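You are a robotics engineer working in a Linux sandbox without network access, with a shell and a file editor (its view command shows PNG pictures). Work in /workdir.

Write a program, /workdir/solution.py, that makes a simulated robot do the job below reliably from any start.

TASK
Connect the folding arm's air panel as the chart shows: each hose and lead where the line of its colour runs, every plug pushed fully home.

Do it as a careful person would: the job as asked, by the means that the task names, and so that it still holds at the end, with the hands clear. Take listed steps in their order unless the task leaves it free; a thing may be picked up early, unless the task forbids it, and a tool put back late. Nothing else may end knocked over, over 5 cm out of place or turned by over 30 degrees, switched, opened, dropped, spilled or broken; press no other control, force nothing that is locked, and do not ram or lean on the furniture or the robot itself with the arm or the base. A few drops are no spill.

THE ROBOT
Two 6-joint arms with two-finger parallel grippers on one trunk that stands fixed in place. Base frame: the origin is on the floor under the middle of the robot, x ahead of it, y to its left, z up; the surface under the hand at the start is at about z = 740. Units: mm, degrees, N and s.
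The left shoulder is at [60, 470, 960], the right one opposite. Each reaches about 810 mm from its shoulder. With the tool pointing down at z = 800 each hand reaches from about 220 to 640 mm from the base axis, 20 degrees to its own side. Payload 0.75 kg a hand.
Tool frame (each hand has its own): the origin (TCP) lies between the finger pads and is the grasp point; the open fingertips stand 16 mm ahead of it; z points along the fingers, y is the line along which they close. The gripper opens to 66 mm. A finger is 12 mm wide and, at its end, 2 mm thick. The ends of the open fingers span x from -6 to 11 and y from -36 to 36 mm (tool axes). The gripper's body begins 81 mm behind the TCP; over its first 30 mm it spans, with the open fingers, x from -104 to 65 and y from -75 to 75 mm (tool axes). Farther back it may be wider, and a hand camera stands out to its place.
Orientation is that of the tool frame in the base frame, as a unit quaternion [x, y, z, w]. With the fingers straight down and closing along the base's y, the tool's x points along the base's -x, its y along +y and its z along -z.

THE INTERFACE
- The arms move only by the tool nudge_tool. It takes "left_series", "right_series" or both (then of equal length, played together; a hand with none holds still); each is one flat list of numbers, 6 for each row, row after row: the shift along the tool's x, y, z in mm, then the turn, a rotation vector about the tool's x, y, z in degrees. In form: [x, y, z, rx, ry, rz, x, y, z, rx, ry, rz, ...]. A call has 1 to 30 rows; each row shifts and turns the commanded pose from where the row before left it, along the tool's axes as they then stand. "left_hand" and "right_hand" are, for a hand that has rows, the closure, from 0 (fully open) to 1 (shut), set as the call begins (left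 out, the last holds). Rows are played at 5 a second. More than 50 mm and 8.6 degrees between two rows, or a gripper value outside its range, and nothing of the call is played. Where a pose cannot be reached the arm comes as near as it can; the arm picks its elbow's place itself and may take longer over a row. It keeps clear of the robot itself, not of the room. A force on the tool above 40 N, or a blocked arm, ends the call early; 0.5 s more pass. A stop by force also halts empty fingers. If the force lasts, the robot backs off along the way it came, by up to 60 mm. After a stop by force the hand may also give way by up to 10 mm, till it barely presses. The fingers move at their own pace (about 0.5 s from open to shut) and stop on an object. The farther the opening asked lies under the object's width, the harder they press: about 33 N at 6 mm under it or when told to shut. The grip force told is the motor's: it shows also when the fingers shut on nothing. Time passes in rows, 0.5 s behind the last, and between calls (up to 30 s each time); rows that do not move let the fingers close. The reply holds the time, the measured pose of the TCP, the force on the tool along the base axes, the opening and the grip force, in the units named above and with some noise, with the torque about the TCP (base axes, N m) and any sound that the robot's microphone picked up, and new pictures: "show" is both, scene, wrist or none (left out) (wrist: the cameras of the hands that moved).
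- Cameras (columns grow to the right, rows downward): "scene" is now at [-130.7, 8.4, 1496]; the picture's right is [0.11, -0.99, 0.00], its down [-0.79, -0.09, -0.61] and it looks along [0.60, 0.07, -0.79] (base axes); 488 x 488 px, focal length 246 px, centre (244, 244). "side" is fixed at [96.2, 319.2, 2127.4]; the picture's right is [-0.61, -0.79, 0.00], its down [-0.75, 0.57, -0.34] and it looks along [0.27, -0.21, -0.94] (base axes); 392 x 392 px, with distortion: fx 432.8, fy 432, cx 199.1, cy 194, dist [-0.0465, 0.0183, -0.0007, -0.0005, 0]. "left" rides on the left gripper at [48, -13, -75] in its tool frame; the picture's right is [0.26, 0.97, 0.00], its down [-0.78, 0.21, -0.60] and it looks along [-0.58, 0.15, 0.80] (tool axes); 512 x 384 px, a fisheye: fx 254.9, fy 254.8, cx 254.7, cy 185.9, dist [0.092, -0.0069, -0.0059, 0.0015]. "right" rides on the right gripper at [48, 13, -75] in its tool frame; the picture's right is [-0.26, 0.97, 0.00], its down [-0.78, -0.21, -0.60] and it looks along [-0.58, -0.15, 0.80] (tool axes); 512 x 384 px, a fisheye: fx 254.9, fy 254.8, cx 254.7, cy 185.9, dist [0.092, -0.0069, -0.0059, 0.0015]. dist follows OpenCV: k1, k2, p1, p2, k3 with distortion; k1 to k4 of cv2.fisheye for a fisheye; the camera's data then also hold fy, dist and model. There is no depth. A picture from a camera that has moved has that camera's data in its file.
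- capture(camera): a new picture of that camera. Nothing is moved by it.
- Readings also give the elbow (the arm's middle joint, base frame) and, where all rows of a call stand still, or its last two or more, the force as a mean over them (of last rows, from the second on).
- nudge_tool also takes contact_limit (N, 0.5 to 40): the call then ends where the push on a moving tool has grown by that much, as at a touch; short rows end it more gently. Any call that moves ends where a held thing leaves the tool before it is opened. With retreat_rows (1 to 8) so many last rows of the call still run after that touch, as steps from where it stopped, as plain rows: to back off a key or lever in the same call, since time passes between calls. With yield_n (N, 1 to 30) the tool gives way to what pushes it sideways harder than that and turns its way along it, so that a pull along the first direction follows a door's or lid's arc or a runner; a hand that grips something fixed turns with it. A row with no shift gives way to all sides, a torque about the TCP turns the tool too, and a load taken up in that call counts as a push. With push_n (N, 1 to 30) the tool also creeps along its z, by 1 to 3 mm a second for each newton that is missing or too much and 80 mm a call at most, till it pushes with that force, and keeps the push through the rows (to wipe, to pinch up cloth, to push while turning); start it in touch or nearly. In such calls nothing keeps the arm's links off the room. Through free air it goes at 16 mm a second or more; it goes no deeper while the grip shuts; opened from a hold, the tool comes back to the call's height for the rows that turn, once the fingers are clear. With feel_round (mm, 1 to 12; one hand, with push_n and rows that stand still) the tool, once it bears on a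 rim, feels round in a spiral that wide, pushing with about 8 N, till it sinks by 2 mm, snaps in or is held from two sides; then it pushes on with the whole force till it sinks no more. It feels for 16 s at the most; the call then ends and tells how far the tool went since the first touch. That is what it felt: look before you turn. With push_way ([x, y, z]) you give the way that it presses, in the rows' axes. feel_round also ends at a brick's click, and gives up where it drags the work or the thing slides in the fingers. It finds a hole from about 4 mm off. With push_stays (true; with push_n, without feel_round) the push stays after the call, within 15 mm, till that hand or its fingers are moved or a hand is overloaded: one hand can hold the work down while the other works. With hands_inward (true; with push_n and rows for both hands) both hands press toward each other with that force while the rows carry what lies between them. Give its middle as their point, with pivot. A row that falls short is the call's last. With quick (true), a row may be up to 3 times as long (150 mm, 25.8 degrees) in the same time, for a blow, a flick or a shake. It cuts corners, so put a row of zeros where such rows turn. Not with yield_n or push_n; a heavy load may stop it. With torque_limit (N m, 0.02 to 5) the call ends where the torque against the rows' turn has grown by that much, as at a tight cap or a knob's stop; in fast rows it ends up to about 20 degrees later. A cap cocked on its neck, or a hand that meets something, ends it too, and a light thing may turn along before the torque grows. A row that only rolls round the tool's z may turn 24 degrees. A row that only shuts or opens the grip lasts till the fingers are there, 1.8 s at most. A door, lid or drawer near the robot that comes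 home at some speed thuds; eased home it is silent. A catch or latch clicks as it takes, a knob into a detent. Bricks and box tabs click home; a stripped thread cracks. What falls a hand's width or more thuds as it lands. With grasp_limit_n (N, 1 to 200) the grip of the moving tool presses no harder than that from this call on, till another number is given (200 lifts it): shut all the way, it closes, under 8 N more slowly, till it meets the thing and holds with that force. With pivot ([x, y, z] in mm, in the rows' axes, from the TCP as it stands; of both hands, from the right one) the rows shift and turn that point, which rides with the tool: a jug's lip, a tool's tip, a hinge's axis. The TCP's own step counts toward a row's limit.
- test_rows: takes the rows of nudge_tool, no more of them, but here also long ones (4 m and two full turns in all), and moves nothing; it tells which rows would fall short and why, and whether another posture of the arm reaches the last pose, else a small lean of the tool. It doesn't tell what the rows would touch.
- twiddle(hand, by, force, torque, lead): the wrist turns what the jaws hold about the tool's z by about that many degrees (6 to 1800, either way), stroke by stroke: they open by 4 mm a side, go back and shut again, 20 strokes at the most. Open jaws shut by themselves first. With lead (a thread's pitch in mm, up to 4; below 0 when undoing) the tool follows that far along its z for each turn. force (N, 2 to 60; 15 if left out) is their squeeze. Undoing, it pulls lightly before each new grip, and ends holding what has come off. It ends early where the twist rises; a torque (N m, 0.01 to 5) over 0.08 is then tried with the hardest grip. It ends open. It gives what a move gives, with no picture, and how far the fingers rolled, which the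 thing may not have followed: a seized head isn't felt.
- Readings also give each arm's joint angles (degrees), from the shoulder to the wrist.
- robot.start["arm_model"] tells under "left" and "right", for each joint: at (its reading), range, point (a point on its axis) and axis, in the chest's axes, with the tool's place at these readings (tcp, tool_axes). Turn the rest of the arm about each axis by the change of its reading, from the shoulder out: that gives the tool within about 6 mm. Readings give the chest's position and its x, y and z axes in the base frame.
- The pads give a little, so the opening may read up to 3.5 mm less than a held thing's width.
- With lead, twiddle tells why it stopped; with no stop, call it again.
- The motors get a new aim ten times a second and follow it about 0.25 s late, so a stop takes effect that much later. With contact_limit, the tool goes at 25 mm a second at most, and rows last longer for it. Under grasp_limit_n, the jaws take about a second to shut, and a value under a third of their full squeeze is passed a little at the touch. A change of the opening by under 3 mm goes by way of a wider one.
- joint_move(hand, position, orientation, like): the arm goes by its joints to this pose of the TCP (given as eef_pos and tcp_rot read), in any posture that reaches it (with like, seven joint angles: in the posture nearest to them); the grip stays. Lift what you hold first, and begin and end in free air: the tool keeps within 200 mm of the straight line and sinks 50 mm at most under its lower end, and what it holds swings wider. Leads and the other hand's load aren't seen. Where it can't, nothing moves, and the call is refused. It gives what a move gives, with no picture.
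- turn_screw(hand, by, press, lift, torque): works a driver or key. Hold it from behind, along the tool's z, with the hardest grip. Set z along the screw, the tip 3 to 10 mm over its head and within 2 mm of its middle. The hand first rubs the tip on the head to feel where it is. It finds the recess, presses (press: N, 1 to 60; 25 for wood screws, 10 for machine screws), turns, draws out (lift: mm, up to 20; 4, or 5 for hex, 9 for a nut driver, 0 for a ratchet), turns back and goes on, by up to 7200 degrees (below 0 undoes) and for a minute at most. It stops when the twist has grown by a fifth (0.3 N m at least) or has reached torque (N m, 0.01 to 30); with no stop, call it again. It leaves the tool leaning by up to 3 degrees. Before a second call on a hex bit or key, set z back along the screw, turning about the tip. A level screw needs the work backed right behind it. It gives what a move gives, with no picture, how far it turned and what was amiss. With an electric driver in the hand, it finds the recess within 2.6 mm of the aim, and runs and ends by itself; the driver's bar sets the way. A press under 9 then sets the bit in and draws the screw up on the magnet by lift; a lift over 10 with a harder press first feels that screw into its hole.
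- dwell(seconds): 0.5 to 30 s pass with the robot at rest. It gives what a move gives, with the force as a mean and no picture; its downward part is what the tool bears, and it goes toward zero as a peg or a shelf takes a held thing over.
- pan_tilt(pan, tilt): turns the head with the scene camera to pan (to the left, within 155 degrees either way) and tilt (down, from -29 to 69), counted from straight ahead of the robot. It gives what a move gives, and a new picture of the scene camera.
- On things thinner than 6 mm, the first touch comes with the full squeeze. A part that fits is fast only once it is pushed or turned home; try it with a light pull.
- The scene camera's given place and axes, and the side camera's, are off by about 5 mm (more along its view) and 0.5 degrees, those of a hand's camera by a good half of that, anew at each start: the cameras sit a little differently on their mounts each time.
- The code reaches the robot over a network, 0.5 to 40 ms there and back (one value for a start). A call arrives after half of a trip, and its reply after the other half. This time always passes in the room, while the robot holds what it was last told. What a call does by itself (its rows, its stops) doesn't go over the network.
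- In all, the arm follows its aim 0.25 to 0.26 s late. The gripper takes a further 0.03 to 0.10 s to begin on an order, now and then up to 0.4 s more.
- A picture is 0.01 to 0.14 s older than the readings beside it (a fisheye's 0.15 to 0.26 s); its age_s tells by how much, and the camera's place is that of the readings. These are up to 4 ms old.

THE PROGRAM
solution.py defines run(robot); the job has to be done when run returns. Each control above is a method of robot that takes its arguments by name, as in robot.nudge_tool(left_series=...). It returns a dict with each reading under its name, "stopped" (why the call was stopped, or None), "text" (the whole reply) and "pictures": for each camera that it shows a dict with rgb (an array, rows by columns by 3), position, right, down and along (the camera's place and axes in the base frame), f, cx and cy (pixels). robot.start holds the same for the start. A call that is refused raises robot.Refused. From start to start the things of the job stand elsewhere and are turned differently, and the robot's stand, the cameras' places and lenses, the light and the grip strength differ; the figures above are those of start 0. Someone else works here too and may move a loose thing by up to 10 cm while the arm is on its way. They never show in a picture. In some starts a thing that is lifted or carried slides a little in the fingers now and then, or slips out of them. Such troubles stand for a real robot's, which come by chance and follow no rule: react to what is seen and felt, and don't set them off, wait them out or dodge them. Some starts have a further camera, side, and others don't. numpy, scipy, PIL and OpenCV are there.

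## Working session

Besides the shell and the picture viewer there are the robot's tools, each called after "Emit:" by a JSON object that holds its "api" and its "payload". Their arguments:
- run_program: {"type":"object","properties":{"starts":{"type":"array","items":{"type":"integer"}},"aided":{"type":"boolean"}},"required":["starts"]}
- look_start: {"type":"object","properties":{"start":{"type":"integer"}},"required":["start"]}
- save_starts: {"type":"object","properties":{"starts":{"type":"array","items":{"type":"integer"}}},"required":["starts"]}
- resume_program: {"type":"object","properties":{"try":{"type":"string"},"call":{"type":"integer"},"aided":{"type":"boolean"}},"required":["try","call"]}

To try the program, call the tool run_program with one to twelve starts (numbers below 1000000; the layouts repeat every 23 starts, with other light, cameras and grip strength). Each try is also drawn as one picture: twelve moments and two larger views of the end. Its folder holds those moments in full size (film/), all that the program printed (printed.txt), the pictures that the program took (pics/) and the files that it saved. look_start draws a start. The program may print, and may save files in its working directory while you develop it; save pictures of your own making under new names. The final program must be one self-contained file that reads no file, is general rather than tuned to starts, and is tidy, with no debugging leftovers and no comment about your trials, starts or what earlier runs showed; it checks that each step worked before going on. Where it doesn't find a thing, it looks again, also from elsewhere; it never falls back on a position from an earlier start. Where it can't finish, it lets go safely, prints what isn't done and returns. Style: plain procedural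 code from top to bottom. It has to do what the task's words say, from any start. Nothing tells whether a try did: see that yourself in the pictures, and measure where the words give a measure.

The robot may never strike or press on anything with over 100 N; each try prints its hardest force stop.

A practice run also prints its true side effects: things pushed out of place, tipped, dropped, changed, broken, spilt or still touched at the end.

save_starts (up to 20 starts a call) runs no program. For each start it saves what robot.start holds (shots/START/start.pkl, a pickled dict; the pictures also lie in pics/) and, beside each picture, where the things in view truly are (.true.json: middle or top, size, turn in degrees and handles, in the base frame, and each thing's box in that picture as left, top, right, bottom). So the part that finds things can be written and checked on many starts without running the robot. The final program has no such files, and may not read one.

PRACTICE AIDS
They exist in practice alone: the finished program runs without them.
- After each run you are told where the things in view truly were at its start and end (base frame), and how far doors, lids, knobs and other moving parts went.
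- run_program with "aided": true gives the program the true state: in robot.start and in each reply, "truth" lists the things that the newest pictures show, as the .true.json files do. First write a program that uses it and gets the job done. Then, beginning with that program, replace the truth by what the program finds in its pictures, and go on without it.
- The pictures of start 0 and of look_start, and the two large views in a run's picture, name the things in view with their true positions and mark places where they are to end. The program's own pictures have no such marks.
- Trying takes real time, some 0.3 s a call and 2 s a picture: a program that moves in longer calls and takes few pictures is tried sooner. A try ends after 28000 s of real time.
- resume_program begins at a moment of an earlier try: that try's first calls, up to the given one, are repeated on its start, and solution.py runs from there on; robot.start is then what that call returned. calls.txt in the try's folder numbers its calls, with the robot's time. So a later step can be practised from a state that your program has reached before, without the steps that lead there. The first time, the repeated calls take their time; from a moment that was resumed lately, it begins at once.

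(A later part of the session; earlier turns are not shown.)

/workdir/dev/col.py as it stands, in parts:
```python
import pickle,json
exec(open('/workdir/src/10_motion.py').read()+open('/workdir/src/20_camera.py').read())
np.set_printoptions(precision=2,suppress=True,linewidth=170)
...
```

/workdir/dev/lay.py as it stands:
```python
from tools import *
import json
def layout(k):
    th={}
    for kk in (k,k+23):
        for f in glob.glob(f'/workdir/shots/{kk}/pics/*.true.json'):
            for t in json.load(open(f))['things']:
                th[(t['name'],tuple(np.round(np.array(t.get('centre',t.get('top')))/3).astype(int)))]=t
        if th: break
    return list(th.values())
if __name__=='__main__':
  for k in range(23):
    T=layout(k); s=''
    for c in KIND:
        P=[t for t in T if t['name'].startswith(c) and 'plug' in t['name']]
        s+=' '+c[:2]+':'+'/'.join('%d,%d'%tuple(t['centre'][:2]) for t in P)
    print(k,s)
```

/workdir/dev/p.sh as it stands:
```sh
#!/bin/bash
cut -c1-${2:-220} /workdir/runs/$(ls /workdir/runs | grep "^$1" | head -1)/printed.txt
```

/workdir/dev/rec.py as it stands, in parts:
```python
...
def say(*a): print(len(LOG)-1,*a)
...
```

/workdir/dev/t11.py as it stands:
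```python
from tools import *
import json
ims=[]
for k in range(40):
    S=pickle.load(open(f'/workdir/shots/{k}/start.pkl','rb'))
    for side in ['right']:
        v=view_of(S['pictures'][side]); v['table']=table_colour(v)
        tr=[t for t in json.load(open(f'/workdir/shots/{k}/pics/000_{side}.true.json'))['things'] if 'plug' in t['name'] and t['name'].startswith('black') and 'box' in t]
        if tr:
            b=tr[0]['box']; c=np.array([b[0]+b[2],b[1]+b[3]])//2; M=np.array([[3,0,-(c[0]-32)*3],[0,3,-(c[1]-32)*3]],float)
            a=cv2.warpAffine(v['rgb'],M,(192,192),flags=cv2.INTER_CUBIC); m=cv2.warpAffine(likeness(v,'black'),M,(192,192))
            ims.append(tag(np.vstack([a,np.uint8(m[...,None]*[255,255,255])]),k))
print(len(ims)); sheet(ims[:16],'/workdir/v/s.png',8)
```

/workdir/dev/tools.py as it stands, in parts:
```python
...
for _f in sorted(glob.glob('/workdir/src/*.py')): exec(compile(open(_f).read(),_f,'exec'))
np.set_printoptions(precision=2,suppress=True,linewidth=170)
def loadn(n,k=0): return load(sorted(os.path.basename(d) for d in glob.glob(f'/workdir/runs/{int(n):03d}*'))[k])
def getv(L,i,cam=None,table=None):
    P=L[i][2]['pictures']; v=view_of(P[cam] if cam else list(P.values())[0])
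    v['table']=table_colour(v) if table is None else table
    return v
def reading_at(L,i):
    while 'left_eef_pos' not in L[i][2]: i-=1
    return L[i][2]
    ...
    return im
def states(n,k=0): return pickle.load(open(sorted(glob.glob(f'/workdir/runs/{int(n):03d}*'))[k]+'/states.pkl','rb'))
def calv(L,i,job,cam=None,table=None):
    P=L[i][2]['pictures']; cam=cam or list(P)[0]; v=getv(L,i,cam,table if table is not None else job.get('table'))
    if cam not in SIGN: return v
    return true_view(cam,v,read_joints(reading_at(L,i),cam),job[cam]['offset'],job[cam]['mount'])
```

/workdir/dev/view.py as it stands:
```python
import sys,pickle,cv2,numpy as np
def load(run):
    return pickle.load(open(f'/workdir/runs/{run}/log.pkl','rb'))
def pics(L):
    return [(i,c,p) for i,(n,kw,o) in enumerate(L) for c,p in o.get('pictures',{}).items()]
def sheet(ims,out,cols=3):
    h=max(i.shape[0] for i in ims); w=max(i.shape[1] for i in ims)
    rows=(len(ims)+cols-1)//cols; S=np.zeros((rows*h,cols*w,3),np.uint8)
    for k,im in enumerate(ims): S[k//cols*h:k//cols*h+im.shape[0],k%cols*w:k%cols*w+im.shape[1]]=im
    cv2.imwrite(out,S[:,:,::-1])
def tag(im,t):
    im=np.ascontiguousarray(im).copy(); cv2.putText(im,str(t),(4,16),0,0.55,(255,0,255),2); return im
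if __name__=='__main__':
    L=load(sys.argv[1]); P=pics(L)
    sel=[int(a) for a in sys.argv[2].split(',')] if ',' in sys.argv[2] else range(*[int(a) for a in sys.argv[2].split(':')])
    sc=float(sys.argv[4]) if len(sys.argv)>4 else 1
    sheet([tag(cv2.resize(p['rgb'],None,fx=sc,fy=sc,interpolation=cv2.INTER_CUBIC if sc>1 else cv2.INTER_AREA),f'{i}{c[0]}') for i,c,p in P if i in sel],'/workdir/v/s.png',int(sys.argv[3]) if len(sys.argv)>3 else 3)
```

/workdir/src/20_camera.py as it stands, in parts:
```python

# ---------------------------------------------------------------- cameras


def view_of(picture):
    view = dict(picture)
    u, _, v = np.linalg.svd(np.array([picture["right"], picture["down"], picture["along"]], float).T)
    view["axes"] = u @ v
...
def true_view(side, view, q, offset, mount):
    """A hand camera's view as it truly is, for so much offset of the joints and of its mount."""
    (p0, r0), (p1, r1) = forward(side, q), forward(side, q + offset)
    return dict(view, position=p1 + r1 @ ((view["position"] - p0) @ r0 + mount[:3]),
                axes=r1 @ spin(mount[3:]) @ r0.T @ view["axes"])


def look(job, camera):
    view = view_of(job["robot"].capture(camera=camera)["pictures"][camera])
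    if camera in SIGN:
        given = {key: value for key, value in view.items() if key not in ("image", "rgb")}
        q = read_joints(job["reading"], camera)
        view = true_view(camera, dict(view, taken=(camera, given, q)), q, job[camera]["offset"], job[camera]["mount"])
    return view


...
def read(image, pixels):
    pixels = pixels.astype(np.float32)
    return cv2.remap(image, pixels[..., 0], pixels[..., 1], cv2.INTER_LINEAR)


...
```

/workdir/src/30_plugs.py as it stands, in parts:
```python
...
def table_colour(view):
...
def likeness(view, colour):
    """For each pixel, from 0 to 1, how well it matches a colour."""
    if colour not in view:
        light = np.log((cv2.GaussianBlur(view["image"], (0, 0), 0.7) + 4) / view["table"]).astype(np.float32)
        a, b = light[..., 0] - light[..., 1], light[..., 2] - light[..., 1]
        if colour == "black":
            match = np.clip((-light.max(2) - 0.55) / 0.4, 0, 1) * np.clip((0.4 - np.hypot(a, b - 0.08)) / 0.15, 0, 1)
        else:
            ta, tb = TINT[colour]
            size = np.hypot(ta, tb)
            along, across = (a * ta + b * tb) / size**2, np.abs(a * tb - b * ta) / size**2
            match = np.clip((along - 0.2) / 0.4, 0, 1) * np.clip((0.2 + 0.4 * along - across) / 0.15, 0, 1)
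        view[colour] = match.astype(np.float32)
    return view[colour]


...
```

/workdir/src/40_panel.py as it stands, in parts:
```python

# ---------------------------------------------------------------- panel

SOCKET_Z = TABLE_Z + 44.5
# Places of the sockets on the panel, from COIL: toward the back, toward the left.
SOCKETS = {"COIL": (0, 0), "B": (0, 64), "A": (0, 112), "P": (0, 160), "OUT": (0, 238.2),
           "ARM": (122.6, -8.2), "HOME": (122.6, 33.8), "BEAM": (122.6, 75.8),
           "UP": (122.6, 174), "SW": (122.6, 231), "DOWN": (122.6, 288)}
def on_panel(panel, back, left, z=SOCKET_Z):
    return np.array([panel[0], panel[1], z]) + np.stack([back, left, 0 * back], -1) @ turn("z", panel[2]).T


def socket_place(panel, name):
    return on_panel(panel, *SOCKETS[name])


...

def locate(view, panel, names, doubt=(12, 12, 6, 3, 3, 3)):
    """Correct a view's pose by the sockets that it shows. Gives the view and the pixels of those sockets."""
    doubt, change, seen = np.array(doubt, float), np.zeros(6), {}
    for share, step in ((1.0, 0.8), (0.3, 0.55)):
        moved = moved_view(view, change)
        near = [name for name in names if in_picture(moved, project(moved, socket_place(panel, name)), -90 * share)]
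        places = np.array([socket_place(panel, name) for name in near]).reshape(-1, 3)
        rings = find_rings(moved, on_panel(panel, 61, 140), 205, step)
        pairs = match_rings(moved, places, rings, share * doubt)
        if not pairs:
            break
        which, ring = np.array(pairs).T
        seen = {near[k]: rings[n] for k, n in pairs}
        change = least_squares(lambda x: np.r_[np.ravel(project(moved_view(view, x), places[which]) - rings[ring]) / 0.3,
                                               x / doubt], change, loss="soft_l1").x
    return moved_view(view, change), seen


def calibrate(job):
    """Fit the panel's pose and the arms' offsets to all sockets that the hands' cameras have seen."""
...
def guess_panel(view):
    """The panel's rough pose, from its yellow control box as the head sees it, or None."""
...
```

View /workdir/v/s.png

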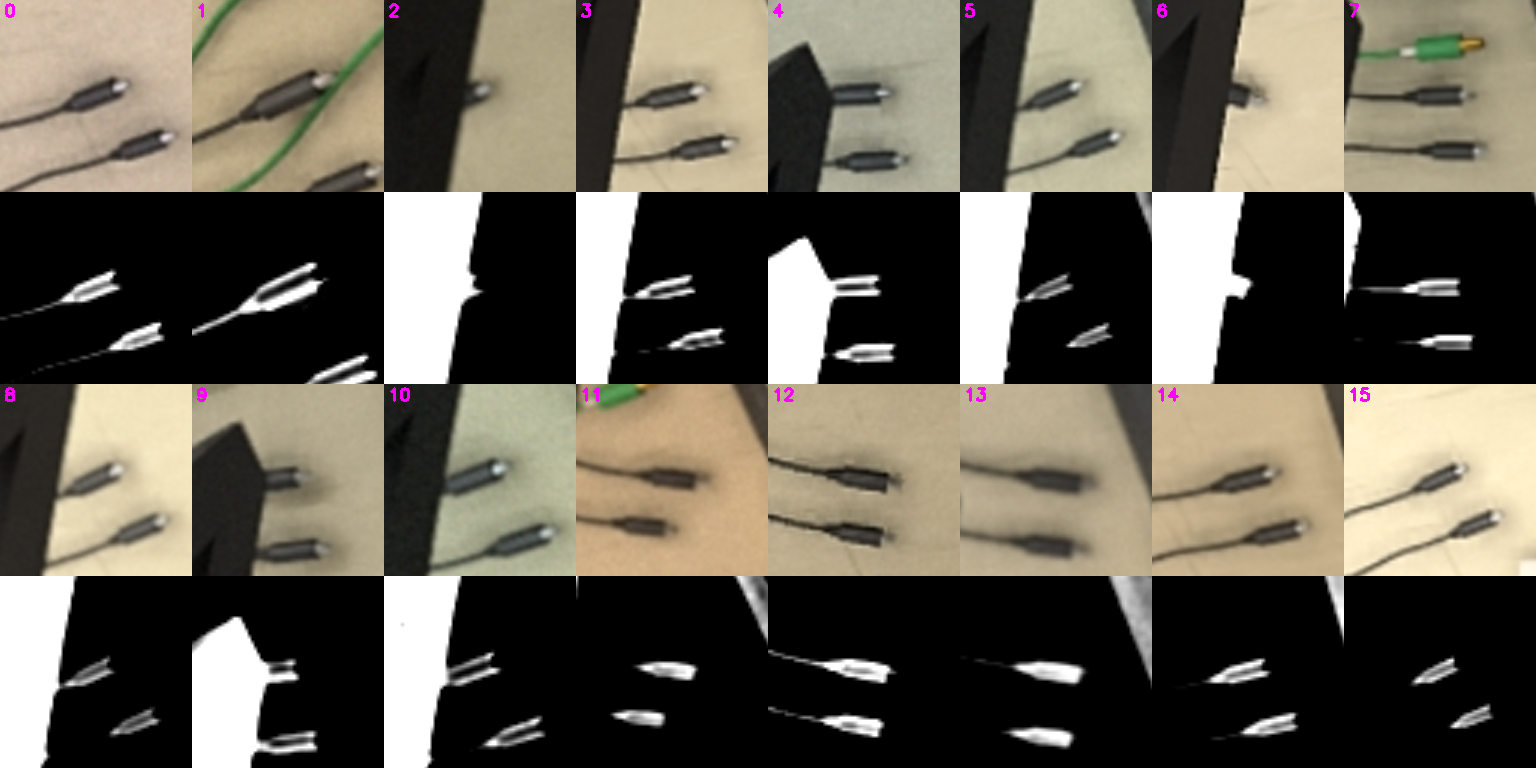

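```bash
cd /workdir; python3 - <<'E'
import re
s=open('src/30_plugs.py').read()
old=s[s.index('        if colour == "black":'):s.index('        else:\n            ta, tb')]
new='''        if colour == "black":
            match = np.clip((0.6 * b - light.max(2) - 0.3) / 0.35, 0, 1) * np.clip((0.45 - np.hypot(a, b - 0.15)) / 0.15, 0, 1)
'''
open('src/30_plugs.py','w').write(s.replace(old,new))
E
cd dev; python3 t11.py; python3 - <<'E'
from tools import *
import json
for k in (0,1,3,4,5,8,10,11,13,15):
    S=pickle.load(open(f'/workdir/shots/{k}/start.pkl','rb')); v=view_of(S['pictures']['right']); T=table_colour(v)
    t=[t for t in json.load(open(f'/workdir/shots/{k}/pics/000_right.true.json'))['things'] if 'plug' in t['name'] and t['name'].startswith('black') and 'box' in t][0]
    b=t['box']; c=np.array([b[0]+b[2],b[1]+b[3]])//2
    col=np.log((cv2.GaussianBlur(v['image'],(0,0),0.7)[c[1]-5:c[1]+6,c[0]-2]+4)/T)
    print(k,T.round(),'R',col[:,0],'b',(col[:,2]-col[:,1])[3:8])
E
```

```text
39
0 [205. 186. 165.] R [-0.25 -0.42 -0.74 -1.07 -1.06 -0.93 -0.93 -1.04 -1.03 -0.68 -0.3 ] b [0.07 0.13 0.15 0.17 0.16]
1 [202. 183. 146.] R [-0.49 -0.81 -1.   -0.89 -0.77 -0.73 -0.82 -1.   -1.17 -1.24 -1.06] b [0.1  0.13 0.14 0.13 0.12]
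3 [199. 186. 155.] R [-0.12 -0.25 -0.65 -1.06 -1.   -0.78 -0.76 -0.95 -0.85 -0.36 -0.09] b [0.02 0.09 0.13 0.13 0.08]
4 [175. 175. 156.] R [-0.36 -0.78 -1.21 -1.09 -0.82 -0.79 -1.07 -1.06 -0.52 -0.17 -0.07] b [0.15 0.16 0.14 0.11 0.05]
5 [180. 178. 151.] R [-0.06 -0.2  -0.53 -0.85 -0.88 -0.82 -0.91 -0.94 -0.61 -0.24 -0.04] b [0.06 0.11 0.14 0.12 0.07]
8 [232. 220. 185.] R [-0.13 -0.24 -0.46 -0.73 -0.82 -0.8  -0.84 -0.93 -0.84 -0.5  -0.2 ] b [0.02 0.07 0.11 0.11 0.09]
10 [177. 180. 153.] R [-0.57 -0.86 -0.91 -0.77 -0.73 -0.84 -1.   -0.96 -0.59 -0.25 -0.09] b [0.13 0.14 0.13 0.1  0.04]
11 [193. 164. 127.] R [-0.26 -0.53 -0.91 -1.05 -0.96 -0.92 -0.82 -0.51 -0.22 -0.07 -0.02] b [0.06 0.13 0.13 0.07 0.03]
13 [186. 173. 146.] R [-0.34 -0.55 -0.86 -1.1  -1.1  -1.05 -1.03 -0.92 -0.61 -0.32 -0.15] b [0.05 0.11 0.12 0.1  0.05]
15 [244. 230. 196.] R [-0.11 -0.18 -0.39 -0.74 -0.9  -0.85 -0.9  -0.99 -0.71 -0.3  -0.09] b [0.01 0.06 0.11 0.11 0.06]
```

View /workdir/v/s.png

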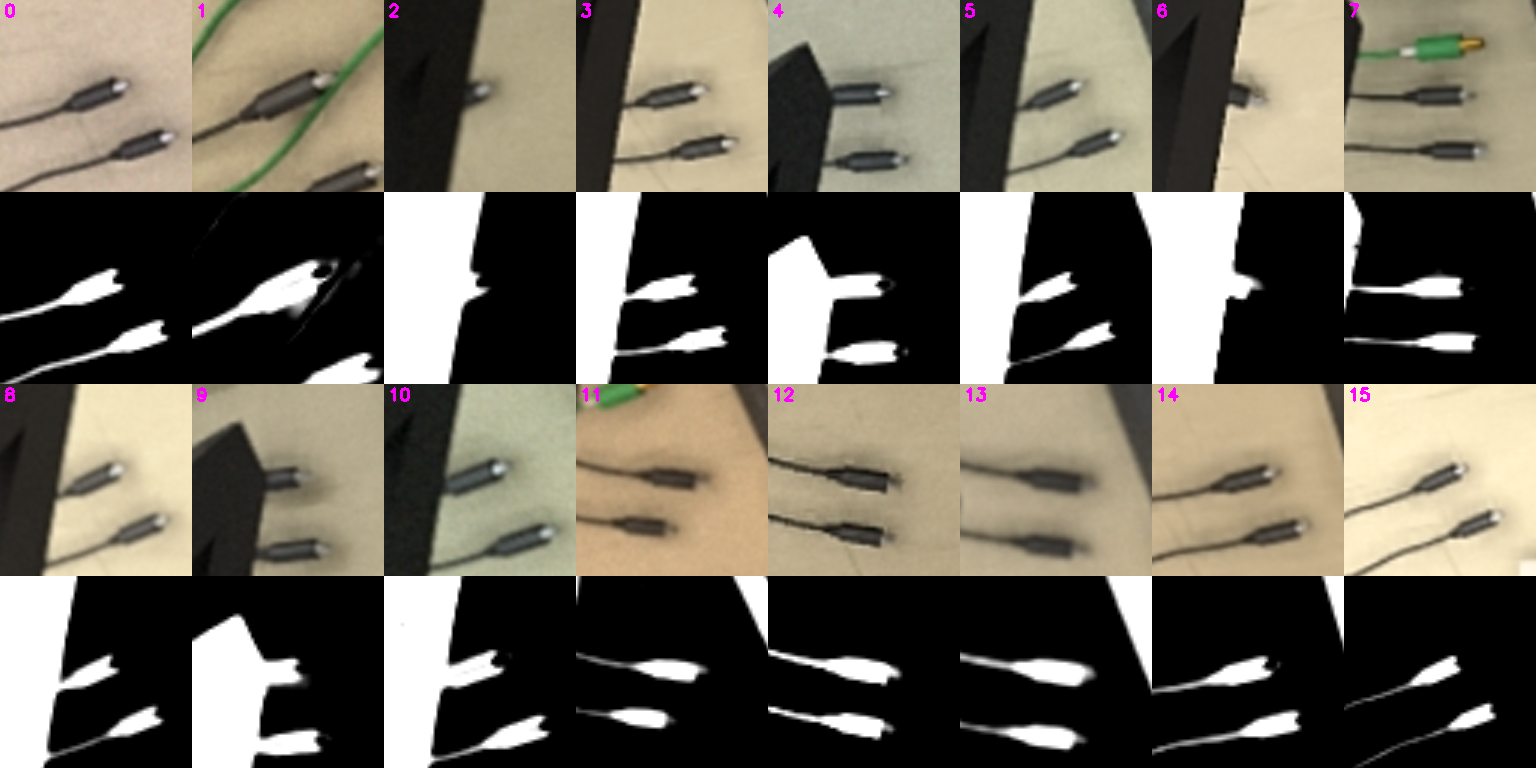

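```bash
cd /workdir/dev; python3 - <<'E'
from lay import *
names={}
for k in range(23):
    for t in layout(k):
        if 'plug' not in t['name'] and 'hose' not in t['name'] and 'lead' not in t['name']: names.setdefault(t['name'],[]).append((k,t))
for n,l in names.items():
    print(n,len(l),{a:b for a,b in l[0][1].items() if a not in('box','name')})
for n,l in names.items():
    if len(l)>15 and any(w in n for w in ('chart','bin','ear')):
        print(n,[(k,*np.array(t.get('centre',t.get('top')))[:2].astype(int).tolist(),int(t.get('yaw',0))) for k,t in l])
E
```

```text
chart 3 {'centre': [795.0, 130.0, 873.0], 'size': [420.0, 193.0, 265.0], 'yaw': -94.0, 'tilt': 0, 'foot_top_z': [740.0, 1005.0]}
```

```bash
cd /workdir/dev; python3 - <<'E'
from tools import *
ims=[]
for k in (0,1,4,5,11,15,16,22):
    S=pickle.load(open(f'/workdir/shots/{k}/start.pkl','rb'))
    ims.append(tag(cv2.resize(S['pictures']['scene']['rgb'][90:320,100:420],None,fx=1.2,fy=1.2),k))
sheet(ims,'/workdir/v/s.png',4)
E
```

```text
(no output)
```

View /workdir/v/s.png

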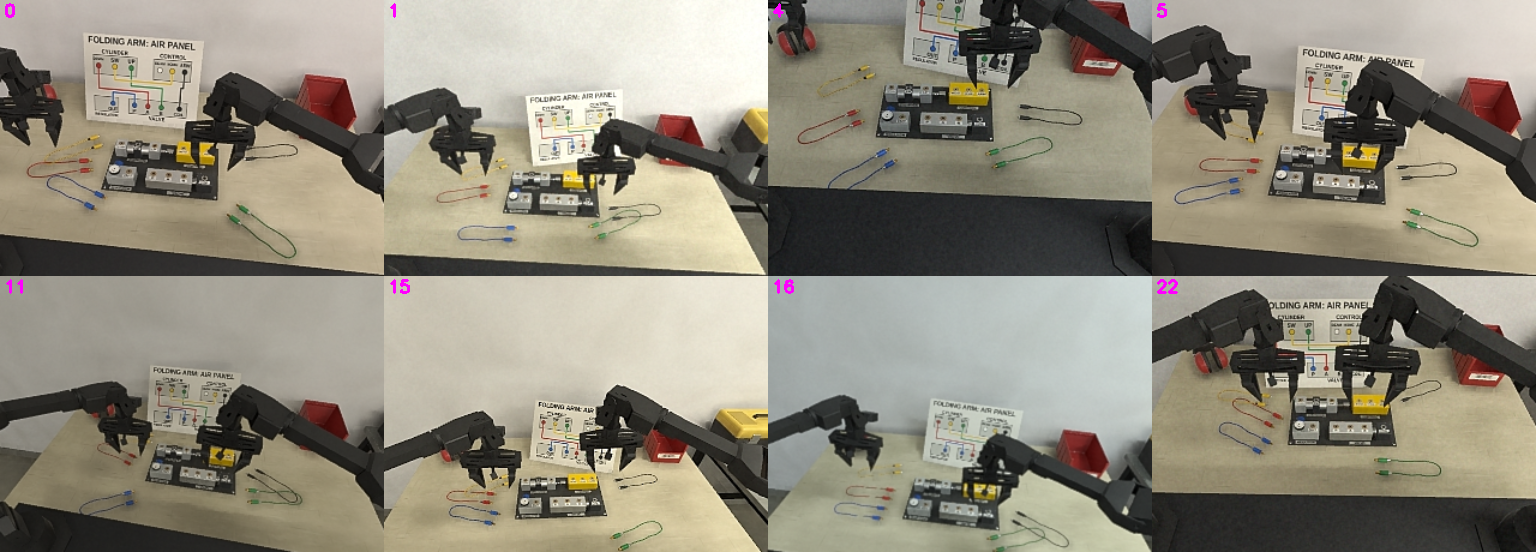

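```bash
cd /workdir/dev; python3 - <<'E'
from tools import *
seen=set()
for n in (3,4,5,6,7,8):
  try: L=loadn(n)
  except Exception as e: continue
  for i,(nm,kw,o) in enumerate(L):
    ex=[k for k in o if 'reach' in k]
    if o.get('stopped') or ex:
        s=(str(o.get('stopped'))[:260],[(k,str(o[k])[:150]) for k in ex])
        if s[0][20:60] not in seen: seen.add(s[0][20:60]); print(n,i,nm,s)
E
../dev/p.sh 008 190 | tail -32
```

```text
3 4 nudge_tool ('None', [('right hand out of reach, approached as far as the arm can', 'row 3 (row 3: the arm is stretched; short by 18.0 mm and 0.0 degrees)')])
8 48 nudge_tool ('stopped in row 1 (right hand): the force on the tool passed its limit at 40 N (the readings are from after the stop); the commanded pose is now the measured one', [])
   [60] nudge_tool None {'stops so far': '1, the hardest at 40 N'}
60 -1 p [440.23  29.61 820.17] err [-0.19  0.26  0.1 ] lag [ 0.64 -0.75  0.39 -3.23 -2.75  2.09] F [1.52, 2.67, 4.39] open 13.6
   [61] nudge_tool None {'stops so far': '1, the hardest at 40 N'}
61 -4 p [440.73  30.5  820.2 ] err [0.31 1.16 3.13] lag [ 0.32 -0.49 -0.47 -2.96 -2.65  1.81] F [-4.67, -7.88, 4.75] open 13.6
62 held [ 5.82 -2.13 23.25] [ 0.63 -0.23  0.75] alpha 40.0 0.275 tilt 13.8 [([318.0, -61.0, 748.0], 90), ([454.0, 26.0, 810.0], 1)]
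62 tip [ 0.76  1.8  -0.4 ] axis [ 0.01  0.01 -1.  ] 5 True corr [-3.38 -2.12  2.24] [-0.06 -0.33  0.49]
   [63] nudge_tool None {'stops so far': '1, the hardest at 40 N'}
63 -7 p [441.3   31.08 820.12] err [0.88 1.73 6.05] lag [ 0.35 -0.26 -0.37 -3.4  -2.52  1.73] F [-4.4, -5.34, 5.68] open 13.6
   [64] nudge_tool None {'stops so far': '1, the hardest at 40 N'}
64 -10 p [442.29  31.94 820.22] err [1.87 2.59 9.15] lag [ 0.34 -0.13 -0.1  -3.22 -2.9   1.76] F [-4.59, -5.76, 7.8] open 13.6
   [65] nudge_tool None {'stops so far': '1, the hardest at 40 N'}
65 -13 p [442.55  32.43 820.09] err [ 2.14  3.08 12.02] lag [ 0.35  0.21  0.55 -2.66 -2.7   2.08] F [-1.44, -1.78, 12.26] open 13.6
66 held [ 8.34 -1.22 14.71] [ 0.55 -0.17  0.82] alpha 33.9 0.225 tilt 15.4 [([318.0, -61.0, 748.0], 90), ([456.0, 28.0, 810.0], 1)]
66 tip [ 2.75  3.93 -0.24] axis [ 0.01  0.01 -1.  ] 6 True corr [-3.36 -2.2   2.36] [-0.08  0.5   0.58]
   [67] nudge_tool None {'stops so far': '1, the hardest at 40 N'}
67 -16 p [442.99  32.71 820.  ] err [ 2.57  3.37 14.93] lag [ 0.42  0.53  0.51 -2.78 -2.66  2.1 ] F [-1.08, -1.95, 12.16] open 13.6
   [68] nudge_tool None {'stops so far': '1, the hardest at 40 N'}
68 -20 p [443.34  33.46 819.96] err [ 2.92  4.11 18.89] lag [ 0.64  0.84  0.51 -2.73 -2.9   1.86] F [-1.11, -1.79, 13.18] open 13.6
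   [69] nudge_tool None {'stops so far': '1, the hardest at 40 N'}
69 -24 p [444.59  34.94 819.77] err [ 4.17  5.59 22.71] lag [ 0.41  1.08 -0.1  -2.75 -2.79  2.21] F [-7.62, -12.5, 16.33] open 13.6
   [70] nudge_tool None {'stops so far': '1, the hardest at 40 N'}
70 -28 p [444.84  35.93 819.98] err [ 4.42  6.58 26.92] lag [ 0.68  1.44  0.81 -3.   -2.93  2.97] F [-2.46, -4.82, 18.64] open 13.6
71 held [ 4.61 -1.86 20.95] [ 0.65 -0.27  0.71] alpha 42.2 0.175 tilt 15.5 [([318.0, -61.0, 748.0], 90), ([458.0, 31.0, 810.0], 1)]
71 tip [ 5.14  7.53 -0.05] axis [ 0.04  0.02 -1.  ] 5 True corr [-3.92 -2.46  2.43] [-0.19 -0.34  0.38]
   [72] nudge_tool None {'stops so far': '1, the hardest at 40 N'}
72 -32 p [445.23  36.68 819.78] err [ 4.81  7.33 30.71] lag [ 0.69  1.88  0.55 -2.23 -2.72  2.42] F [-2.25, -3.66, 19.29] open 13.6
   [73] nudge_tool None {'stops so far': '1, the hardest at 40 N'}
73 -36 p [445.93  37.69 819.61] err [ 5.51  8.34 34.54] lag [ 0.73  2.22 -0.3  -2.37 -2.66  2.36] F [-6.98, -12.54, 20.83] open 13.6
   [74] nudge_tool None {'stops so far': '1, the hardest at 40 N'}
74 -40 p [446.97  38.85 819.74] err [ 6.55  9.5  38.67] lag [ 0.72  2.49 -0.18 -2.1  -2.57  2.01] F [-7.35, -10.53, 22.45] open 13.6
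75 held [ 4.4  -1.02 18.65] [ 0.11 -0.15  0.98] alpha 6.5 0.275 tilt 41.9 [([318.0, -61.0, 748.0], 90), ([460.0, 35.0, 810.0], 2)]
75 tip [ 7.29 11.11 -0.02] axis [ 0.05  0.05 -1.  ] 5 True corr [-4.24 -2.54  2.48] [-0.17 -0.34  0.43]
```

```bash
cd /workdir; mkdir -p old; cp src/*.py old/; cat > src/10_motion.py <<'E'
"""Connect the folding arm's air panel: both plugs of five hoses and leads, each pushed home in its socket.

The hands' cameras first measure the panel and, by its sockets, the errors of the arms. Each plug is then gripped
aslant, rolled upright and pushed into its socket. A plug that no arm can take that way is first laid down anew.
"""
import cv2
import numpy as np
from scipy import ndimage
from scipy.optimize import least_squares
from scipy.spatial.transform import Rotation

# The lines of the chart, in the order of work: the back row first, so that no plug stands in the hand's way.
WIRING = {"yellow": ("SW", "HOME"), "green": ("B", "UP"), "red": ("DOWN", "A"), "black": ("ARM", "COIL"),
          "blue": ("OUT", "P")}
UP = np.array([0.0, 0.0, 1.0])
LEVEL = np.array([1.0, 1.0, 0.0])
TABLE_Z = 740.0


# ---------------------------------------------------------------- geometry

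def length(v):
    return np.linalg.norm(v, axis=-1)


def unit(v):
    return v / (length(v)[..., None] + 1e-12)


def turn(axis, degrees):
    i, j = {"x": (1, 2), "y": (2, 0), "z": (0, 1)}[axis]
    angle = np.radians(degrees)
    matrix = np.zeros(np.shape(angle) + (3, 3)) + np.eye(3)
    matrix[..., i, i] = matrix[..., j, j] = np.cos(angle)
    matrix[..., j, i], matrix[..., i, j] = np.sin(angle), -np.sin(angle)
    return matrix


def spin(vector):
    return Rotation.from_rotvec(vector, degrees=True).as_matrix()


def spin_of(matrix):
    return Rotation.from_matrix(matrix).as_rotvec(degrees=True)


def bearing(v):
    return np.degrees(np.arctan2(v[..., 1], v[..., 0]))


def rise_of(v):
    return np.degrees(np.arctan2(v[..., 2], length(v[..., :2])))


def direction(heading, rise=0.0):
    return (turn("z", heading) @ turn("y", -rise))[..., 0]


def leaning(heading, lean):
    """Tool axes for fingers that point down and lean toward a heading, with the camera below them."""
    return turn("z", heading) @ turn("y", 180 - lean)


def lattice(*ticks):
    return [a.ravel() for a in np.meshgrid(*ticks, indexing="ij")]


# ---------------------------------------------------------------- arms

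SIGN = {"left": -1, "right": 1}
UPPER_ARM, FOREARM, HAND = np.array([59.55, 0.0, 300.0]), 300.0, 199.7
TOOL_AT_ZERO = turn("y", 90)
# What is used of each joint's range: clear of the stops, of the stretched elbow and of the straight wrist.
JOINT_RANGE = np.array([[-120, -90, 28, -168, 14, -168], [120, 65, 165, 168, 119, 168]])
PARKED = np.array([0.0, -15.0, 118.0, 0.0, 77.0, 0.0])
LEARNING = np.array([0.4, 0.7, 0.6, 0.3, 0.4, 0.3])


def shoulder(side):
    return np.array([60.0, -470.0 * SIGN[side], 960.0])


def forward(side, q):
    waist, lift, elbow, roll, pitch, twist = np.moveaxis(q, -1, 0)
    upper = turn("z", SIGN[side] * waist) @ turn("y", lift)
    fore = upper @ turn("y", elbow - 90)
    axes = fore @ turn("x", SIGN[side] * roll) @ turn("y", pitch) @ turn("x", SIGN[side] * twist) @ TOOL_AT_ZERO
    return shoulder(side) + upper @ UPPER_ARM + FOREARM * fore[..., 0] + HAND * axes[..., 2], axes


def inverse(side, place, axes):
    """Joint angles for tool poses. Out of reach, the arm comes out stretched."""
    wrist = place - HAND * axes[..., 2] - shoulder(side)
    upper = length(UPPER_ARM)
    span = np.clip(length(wrist), 50, upper + FOREARM - 0.01)
    upper_rise = rise_of(wrist) + np.degrees(np.arccos((upper**2 + span**2 - FOREARM**2) / (2 * upper * span)))
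    fore_rise = rise_of(wrist) - np.degrees(np.arccos((FOREARM**2 + span**2 - upper**2) / (2 * FOREARM * span)))
    lift = rise_of(UPPER_ARM) - upper_rise
    m = turn("y", fore_rise) @ turn("z", -bearing(wrist)) @ axes @ TOOL_AT_ZERO.T
    roll = np.degrees(np.arctan2(m[..., 1, 0], -m[..., 2, 0]))
    pitch = np.degrees(np.arccos(np.clip(m[..., 0, 0], -1, 1)))
    twist = np.degrees(np.arctan2(m[..., 0, 1], m[..., 0, 2]))
    s = SIGN[side]
    return np.stack([s * bearing(wrist), lift, 90 - fore_rise - lift, s * roll, pitch, s * twist], -1)


def strain(q):
    """How awkward postures are: near 0 in the middle of the joints' ranges, infinite outside them."""
    margin = np.minimum(q - JOINT_RANGE[0], JOINT_RANGE[1] - q)
    return np.where(margin.min(-1) > 0, 3 * np.exp(-np.abs(margin) / 10).sum(-1), np.inf)


def nudged(side, q, place, count=6):
    """The posture near q that brings the tool to a place close by, with only its first joints."""
    slopes = (forward(side, q + 0.01 * np.eye(6)[:count])[0] - forward(side, q)[0]) / 0.01
    change = slopes @ np.linalg.solve(slopes.T @ slopes + 2 * np.eye(3), place - forward(side, q)[0])
    return q + np.pad(change, (0, 6 - count))


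def read_joints(reading, side):
    """The joint readings, sharpened by the finer reading of the tool's place."""
    return nudged(side, np.delete(reading[side + "_joint angles"], 2), np.array(reading[side + "_eef_pos"]))


def joints(job, side):
    """The true joint angles: the readings with the offsets that the calibration found."""
    return read_joints(job["reading"], side) + job[side]["offset"]


def tool(job, side):
    return forward(side, joints(job, side))


def opening(job, side):
    return job["reading"][side + "_opening"]


def play(job, side, rows, **options):
    """Play rows on one hand. Gives the reason of a stop, or None."""
    reading = job["robot"].nudge_tool(**{side + "_series": np.ravel(rows).tolist(),
                                         side + "_hand": float(1 - job[side]["width"] / 66)}, **options)
    job["reading"] = reading
    if reading["stopped"]:
        job[side]["aim"] = read_joints(reading, side)
    return reading["stopped"] or next((name for name in reading if "out of reach" in name), None)


def send(job, side, aims, still=1):
    """Play aims for the joint readings as rows of the tool."""
    postures = [job[side]["aim"]]
    for aim in aims + aims[-1:] * still:
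        (p0, r0), (p1, r1) = forward(side, postures[-1]), forward(side, aim)
        parts = int(max(length(p1 - p0) / 42, length(spin_of(r0.T @ r1)) / 7.8)) + 1
        postures += list(np.linspace(postures[-1], aim, parts + 1)[1:])
    places, axes = forward(side, np.array(postures))
    rows = [np.r_[(places[k + 1] - places[k]) @ axes[k], spin_of(axes[k].T @ axes[k + 1])]
            for k in range(len(postures) - 1)]
    for first in range(0, len(rows), 30):
        job[side]["aim"] = postures[:first + 31][-1]
        stop = play(job, side, rows[first:first + 30])
        if stop:
            return stop
    return None


def leads(job, side, q):
    """How far the aim must lie from a posture to overcome weight and friction: for falling and for growing angles."""
    place, axes = forward(side, q)
    reach = length((place - HAND * axes[:, 2] - shoulder(side)) * LEVEL)
    return job[side]["learnt"] + [[-0.17, -0.75 - reach / 330, -0.8, -0.3, -0.4, -0.3],
                                  [0.17, -0.2, 0.1, 0.3, 0.1, 0.3]]


def follow(job, side, path, learn=False):
    """Move through postures. With learn, the leads are corrected by what is missing at the end."""
    arm = job[side]
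    last = joints(job, side)
    lead = np.clip(arm["aim"] + arm["offset"] - last, *leads(job, side, last))
    way, aims = np.zeros(6), []
    for q in path:
        moving = np.abs(q - last) > 0.04
        way, last = np.where(moving, np.sign(q - last), way), np.where(moving, q, last)
        aims.append(q + np.select([way < 0, way > 0], leads(job, side, q), lead) - arm["offset"])
    stop = send(job, side, aims)
    if learn and not stop:
        arm["learnt"] += LEARNING * np.clip(path[-1] - joints(job, side), -0.6, 0.6) * [way < 0, way > 0]
    return stop


def slide(job, side, place, axes, step=16, learn=False):
    """Move the tool along a straight line."""
    q, (p0, r0) = joints(job, side), tool(job, side)
    swing = spin_of(r0.T @ axes)
    count = int(max(length(place - p0) / step, length(swing) / 6)) + 1
    shares = np.linspace(0, 1, count + 1)[1:, None]
    path = inverse(side, p0 + shares * (place - p0), r0 @ spin(shares * swing))
    if np.abs(np.diff(np.vstack([q, path]), axis=0)).max() > 40:
        return "out of reach"
    return follow(job, side, list(path), learn)


def settle(job, side, place, axes, within):
    """Bring the tool to a pose in free air, correcting it till it is so near."""
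    for _ in range(3):
        stop = slide(job, side, place, axes, learn=True)
        say("  settle", tool(job, side)[0] - place)
        if stop or length(tool(job, side)[0] - place) < within:
            break
    return stop


def lift(job, side, height):
    place, axes = tool(job, side)
    return slide(job, side, place + height * UP, axes, step=22)


def grip(job, side, width):
    job[side]["width"] = width
    return play(job, side, np.zeros((3, 6)))


def take_aim(job, side, q):
    """Go to a posture in free air by the joints, after which the arm's aim is known exactly."""
    aim = q - job[side]["offset"] + leads(job, side, q).mean(0)
    place, axes = forward(side, aim)
    job["reading"] = job["robot"].joint_move(hand=side, position=place.tolist(), like=np.insert(aim, 2, 0).tolist(),
                                             orientation=Rotation.from_matrix(axes).as_quat().tolist())
    job[side]["aim"] = aim
E
python3 - <<'E'
s=open('/workdir/src/20_camera.py').read()
s=s.replace('''def look(job, camera):
    view = view_of(job["robot"].capture(camera=camera)["pictures"][camera])
    if camera in SIGN:
        given = {key: value for key, value in view.items() if key not in ("image", "rgb")}
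        q = read_joints(job["reading"], camera)
        view = true_view(camera, dict(view, taken=(camera, given, q)), q, job[camera]["offset"], job[camera]["mount"])
    return view
''','''def look(job, side):
    view = view_of(job["robot"].capture(camera=side)["pictures"][side])
    given = {key: value for key, value in view.items() if key not in ("image", "rgb")}
    q = read_joints(job["reading"], side)
    view.update(taken=(side, given, q), table=job[side]["table"])
    return true_view(side, view, q, job[side]["offset"], job[side]["mount"])
''')
s=s.replace('''

# ---------------------------------------------------------------- cameras


''','''

# ---------------------------------------------------------------- cameras

''').replace('\n# ---------------------------------------------------------------- cameras\n\n\n','\n\n# ---------------------------------------------------------------- cameras\n\n')
open('/workdir/src/20_camera.py','w').write(s)
E
cd dev; python3 - <<'E'
import pickle,sys,numpy as np
sys.path.insert(0,'.')
exec(open('/workdir/old/10_motion.py').read()+open('/workdir/old/20_camera.py').read()+open('/workdir/old/30_plugs.py').read())
from view import *
L=load('008_start0')
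for i,c,p in pics(L):
    if c in('left','right'):
        try: print(i,c[0],table_colour(view_of(p)).round(),end='; ')
        except Exception as e: print(i,'x',end='; ')
E
```

```text
0 r [205. 186. 165.]; 0 l [187. 173. 147.]; 5 r [186. 168. 148.]; 7 r [197. 178. 158.]; 10 r [195. 176. 156.]; 13 r [207. 187. 166.]; 15 r [177. 160. 141.]; 18 r [204. 185. 164.]; 22 l [189. 176. 149.]; 24 l [178. 166. 141.]; 27 l [199. 186. 161.]; 30 l [171. 158. 133.]; 32 l [183. 170. 144.]; 36 l [165. 153. 129.]; 40 r [174. 157. 137.]; 41 r [168. 153. 134.]; 43 r [188. 170. 149.]; 47 r [182. 166. 145.]; 49 r [184. 167. 146.]; 51 r [191. 173. 152.]; 54 r [191. 173. 152.]; 56 r [184. 166. 147.]; 58 r [176. 160. 143.]; 62 r [166. 151. 136.]; 66 r [178. 162. 147.]; 71 r [162. 148. 133.]; 75 r [158. 144. 131.]; 
```

```bash
cd /workdir; cat > src/20_camera.py <<'E'


# ---------------------------------------------------------------- cameras

# Tints beside that of the table: log(red / green), log(blue / green).
TINT = {"red": (0.95, 0.03), "green": (-0.7, -0.35), "blue": (-0.54, 0.69), "yellow": (0.12, -0.95),
        "brass": (0.25, -0.8)}


def view_of(picture):
    u, _, v = np.linalg.svd(np.array([picture["right"], picture["down"], picture["along"]], float).T)
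    return dict(picture, axes=u @ v, position=np.array(picture["position"], float),
                image=np.asarray(picture["rgb"], np.float32))


def true_view(side, view, q, offset, mount):
    """A hand camera's view as it truly is, for so much offset of the joints and of its mount."""
    (p0, p1), (r0, r1) = forward(side, np.array([q, q + offset]))
    return dict(view, position=p1 + r1 @ ((view["position"] - p0) @ r0 + mount[:3]),
                axes=r1 @ spin(mount[3:]) @ r0.T @ view["axes"])


def moved_view(view, change):
    return dict(view, position=view["position"] + change[:3], axes=spin(change[3:]) @ view["axes"])


def look(job, side):
    arm = job[side]
    given = view_of(job["robot"].capture(camera=side)["pictures"][side])
    q = read_joints(job["reading"], side)
    view = true_view(side, given, q, arm["offset"], arm["mount"])
    view["taken"] = side, {key: value for key, value in given.items() if key not in ("image", "rgb")}, q
    view["table"] = arm["table"] = table_colour(view, arm["table"])
    return view


def lens(view, angle):
    k, a2 = view["dist"], angle * angle
    return 1 + a2 * (k[0] + a2 * (k[1] + a2 * (k[2] + a2 * k[3])))


def project(view, points):
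    p = (points - view["position"]) @ view["axes"]
    if view.get("model") == "fisheye":
        off = np.hypot(p[..., 0], p[..., 1]) + 1e-9
        angle = np.minimum(np.arctan2(off, p[..., 2]), 1.5)
        scale = angle * lens(view, angle) / off
    else:
        scale = 1 / np.maximum(p[..., 2], 1e-3)
    return np.stack([view["cx"] + view["f"] * scale * p[..., 0],
                     view["cy"] + view.get("fy", view["f"]) * scale * p[..., 1]], -1)


def sight(view, pixels):
    """Directions in which pixels of a hand's camera look."""
    xy = (np.asarray(pixels, float) - [view["cx"], view["cy"]]) / [view["f"], view["fy"]]
    off = length(xy)[..., None] + 1e-9
    angle = off
    for _ in range(10):
        angle = off / lens(view, angle)
    return np.concatenate([xy / off * np.sin(angle), np.cos(angle)], -1) @ view["axes"].T


def read(image, pixels):
    pixels = pixels.astype(np.float32)
    return cv2.remap(image, pixels[..., 0], pixels[..., 1], cv2.INTER_LINEAR)


def in_picture(view, pixels, margin=3):
    height, width = view["image"].shape[:2]
    return np.all((pixels > margin) & (pixels < np.array([width, height]) - 1 - margin), axis=-1)


def level_grid(centre, reach, step):
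    """Points of a level square: rows run along x, columns along y."""
    ticks = np.arange(-int(reach / step), int(reach / step) + 1) * step
    x, y = np.meshgrid(ticks, ticks, indexing="ij")
    return centre + np.stack([x, y, 0 * x], -1)


def table_colour(view, otherwise):
    """The colour of the lit table, against which all other colours are judged."""
    pixels = project(view, level_grid(np.array([480.0, 0, TABLE_Z]), 600, 6)[65:140])
    colours = read(view["image"], pixels)[in_picture(view, pixels, 20)] + 4
    tint = np.log(colours / colours[:, 1:2])
    colours = colours[(np.abs(tint[:, 0] - 0.07) < 0.2) & (np.abs(tint[:, 2] + 0.22) < 0.17) & (colours[:, 1] > 80)]
    if len(colours) < 200:
        return otherwise
    return np.median(colours[colours[:, 1] >= 0.7 * np.percentile(colours[:, 1], 80)], axis=0)


def likeness(view, colour):
    """For each pixel, from 0 to 1, how well it matches a colour."""
    if colour not in view:
        light = np.log((cv2.GaussianBlur(view["image"], (0, 0), 0.7) + 4) / view["table"])
        a, b = light[..., 0] - light[..., 1], light[..., 2] - light[..., 1]
        if colour == "black":
            strength, purity = (0.6 * b - light.max(2) - 0.3) / 0.35, (0.45 - np.hypot(a, b - 0.15)) / 0.15
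        else:
            ta, tb = np.array(TINT[colour]) / np.sum(np.square(TINT[colour]))
            along, across = a * ta + b * tb, np.abs(a * tb - b * ta)
            strength, purity = (along - 0.2) / 0.4, (0.2 + 0.4 * along - across) / 0.15
        view[colour] = np.float32(np.clip(strength, 0, 1) * np.clip(purity, 0, 1))
    return view[colour]
E
cat > src/30_plugs.py <<'E'


# ---------------------------------------------------------------- plugs
# A plug is given by its colour, the middle of its barrel's front face and its axis, which points along the pin.

BARREL, TAIL = 28.0, 10.0
HOSE, LEAD = {"radius": 7.5, "pin": 14.0}, {"radius": 6.5, "pin": 10.0}
KIND = {"red": HOSE, "green": HOSE, "blue": HOSE, "yellow": LEAD, "black": LEAD}


def middle_of(plug):
    return plug["face"] - BARREL / 2 * plug["axis"]


def outline(eye, face, axis, radius):
    """Points on the outline of barrels as seen from a place, and the outward direction at each."""
    face, axis = face[..., None, :], axis[..., None, :]
    height = np.sum((eye - face) * axis, -1, keepdims=True)
    toward = eye - face - height * axis
    cos = np.minimum(radius / length(toward)[..., None], 0.9)
    toward = unit(toward)
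    across = np.cross(axis, toward)
    points, normals = [], []
    for hand in (-1, 1):
        normal = cos * toward + hand * np.sqrt(1 - cos**2) * across
        points.append(face + radius * normal - np.linspace(2, BARREL - 2, 12)[:, None] * axis)
        normals.append(normal + 0 * points[-1])
    ends = ((face, axis, height, [-56, -46, -36, -12, 12, 36, 46, 56]),
            (face - BARREL * axis, -axis, -BARREL - height, [-60, -55, -50, -45, 45, 50, 55, 60]))
    for end, outward, beyond, angles in ends:
        angles = np.radians(angles)[:, None]
        rim = -np.cos(angles) * np.clip(beyond * cos / radius / 0.3, -1, 1) * toward + np.sin(angles) * across
        points.append(end + radius * rim)
        sight_line = unit(points[-1] - eye)
        normals.append(unit(outward - np.sum(outward * sight_line, -1, keepdims=True) * sight_line))
    return np.concatenate(points, -2), np.concatenate(normals, -2)


def cover(view, colour, faces, axes, gap):
    """For many guessed poses: how much the colour fills the barrel and ends within a gap of its outline."""
    points, normals = outline(view["position"], faces, axes, KIND[colour]["radius"])
    inside, outside = (read(likeness(view, colour), project(view, points + k * normals)) for k in (-gap, gap))
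    return (inside - outside).mean(-1)


def find_edges(view, colour, face, axis, reach):
    """Near each point of a barrel's outline, the pixel at which its colour ends."""
    points, normals = outline(view["position"], face, axis, KIND[colour]["radius"])
    pixels = project(view, points)
    outward = unit(project(view, points + 0.1 * normals) - pixels)
    steps = np.arange(-reach - 2.5, reach + 2.6, 0.25)
    line = pixels[:, None] + steps[:, None] * outward[:, None]
    profile = np.mean([read(view["image"], line + k * outward[:, None, ::-1] * [1, -1]) for k in (-1, 0, 1)], axis=0)
    match = read(likeness(view, colour), line)
    drop = match[:, :-20] - match[:, 20:]
    slope = length(ndimage.gaussian_filter1d(profile, 2.8, axis=1, order=1))[:, 10:-10]
    best = np.argmax(np.sqrt(slope) * drop * np.exp(-0.5 * (steps[10:-10] / reach)**2), axis=1)
    rows, light = np.arange(len(points)), profile**2
    share = np.einsum("nsc,nc->ns", light, unit(light[rows, best + 18] - light[rows, best + 2]))
    rise = ndimage.gaussian_filter1d(share, 2.8, axis=1, order=1)[:, 10:-10]
    for _ in range(5):
        best = np.clip(best, 1, rise.shape[1] - 2)
        before, top, after = (rise[rows, best + k] for k in (-1, 0, 1))
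        offset = steps[10:-10][best] + 0.125 * (after - before) / np.maximum(2 * top - before - after, 1e-6)
        found = (top >= np.maximum(before, after)) & (slope[rows, best] > 1) & (drop[rows, best] > 0.35)
        best = best + np.argmax([before, top, after], axis=0) - 1
    return pixels + offset[:, None] * outward, outward, found & in_picture(view, pixels)


def fit_plug(view, colour, face, axis, doubt):
    """Fit a plug's outline to a picture. doubt(face, axis) gives the misfit with what is known besides.
    The plug's share is the part of its outline that the picture confirms."""
    tilts = np.linalg.svd(axis[None])[2][1:]
    middle = face - BARREL / 2 * axis

    def pose(x):
        turned = unit(axis + x[3:] @ tilts / 20)
        return middle + x[:3] + BARREL / 2 * turned, turned

    def gaps(x):
        points = outline(view["position"], *pose(x), KIND[colour]["radius"])[0]
        return np.sum((project(view, points) - spots) * outward, -1)[found]

    def misfit(x):
        gap = gaps(x)
        return np.r_[np.sign(gap) * np.sqrt(np.log1p((gap / slack)**2)) * slack / 0.35, doubt(*pose(x)), x / 50]

    x = np.zeros(5)
    for reach, slack in ((5, 2.0), (3, 1.0), (2, 0.5)):
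        spots, outward, found = find_edges(view, colour, *pose(x), reach)
        x = least_squares(misfit, x, max_nfev=15).x
    face, axis = pose(x)
    return {"colour": colour, "face": face, "axis": axis, "share": np.sum(np.abs(gaps(x)) < 0.9) / len(found)}


def refit_plug(view, plug, axes, shifts, turns):
    """Find a plug again that may have shifted along the given axes and turned about them by up to so much."""
    ticks = [np.linspace(-most, most, 2 * int(most / step) + 1) * (most >= step)
             for most, step in zip(np.r_[shifts, turns], [1.4, 1.4, 1.4, 6, 6, 6])]
    tries = np.array(lattice(*ticks)).T
    pointers = spin(tries[:, 3:] @ axes.T) @ plug["axis"]
    faces = middle_of(plug) + tries[:, :3] @ axes.T + BARREL / 2 * pointers
    best = np.argmax(cover(view, plug["colour"], faces, pointers, 1.3) - 0.03 * length(tries / np.r_[shifts, turns]))

    def doubt(face, axis):
        shifted, turned = face - BARREL / 2 * axis - middle_of(plug), np.degrees(np.cross(plug["axis"], axis))
        return 2 * np.r_[shifted @ axes / shifts, turned @ axes / turns]

    return fit_plug(view, plug["colour"], faces[best], pointers[best], doubt)


def pointing(view, colour, face, axis):
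    """Evidence, from -2 to 2, that the pin is at the front of a guessed pose and the cable at its rear."""
    across = unit(np.cross(axis, face - view["position"]))

    def along(name, distances, spread):
        points = face + np.multiply.outer(distances, axis)[:, None] + np.multiply.outer(spread, across)
        return read(likeness(view, name), project(view, points)).max(1).mean()

    near, far, spread = np.array([4.0, 6, 8]), TAIL + np.array([5.0, 8, 11, 14]), np.arange(-3.0, 4.0)
    if KIND[colour] is HOSE:
        mark = along("brass", near + 3, [-1, 1]) - along("brass", -BARREL - near - 3, [-1, 1])
    else:
        mark = along("black", -BARREL - near, [-1, 1]) - along("black", near + 1, [0])
    return mark + along(colour, -BARREL - far, spread) - along(colour, far, spread)


def find_plugs(view, colour, possible):
    """The loose plugs of a colour in a hand camera's view. possible(points) tells where one may be."""
    radius = KIND[colour]["radius"]
    lying = TABLE_Z + radius
    depth = cv2.GaussianBlur(cv2.distanceTransform(np.uint8(likeness(view, colour) > 0.5), cv2.DIST_L2, 5), (0, 0), 1)
    rows, columns = np.nonzero((depth > 2.5) & (depth == cv2.dilate(depth, np.ones((9, 9)))))
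    rays = sight(view, np.stack([columns, rows], -1))
    ranges = (lying - view["position"][2]) / np.minimum(rays[:, 2], -0.01)
    girth = depth[rows, columns] * ranges / view["f"] / radius
    shift, heading, level = lattice([-7.0, -3.5, 0, 3.5, 7], np.arange(0, 360, 10.0), [0, 1, 2, 3])
    height, axes = np.array([0, 20, 20, 45])[level], direction(heading, np.array([0, 0, -30, 0])[level])
    plugs = []
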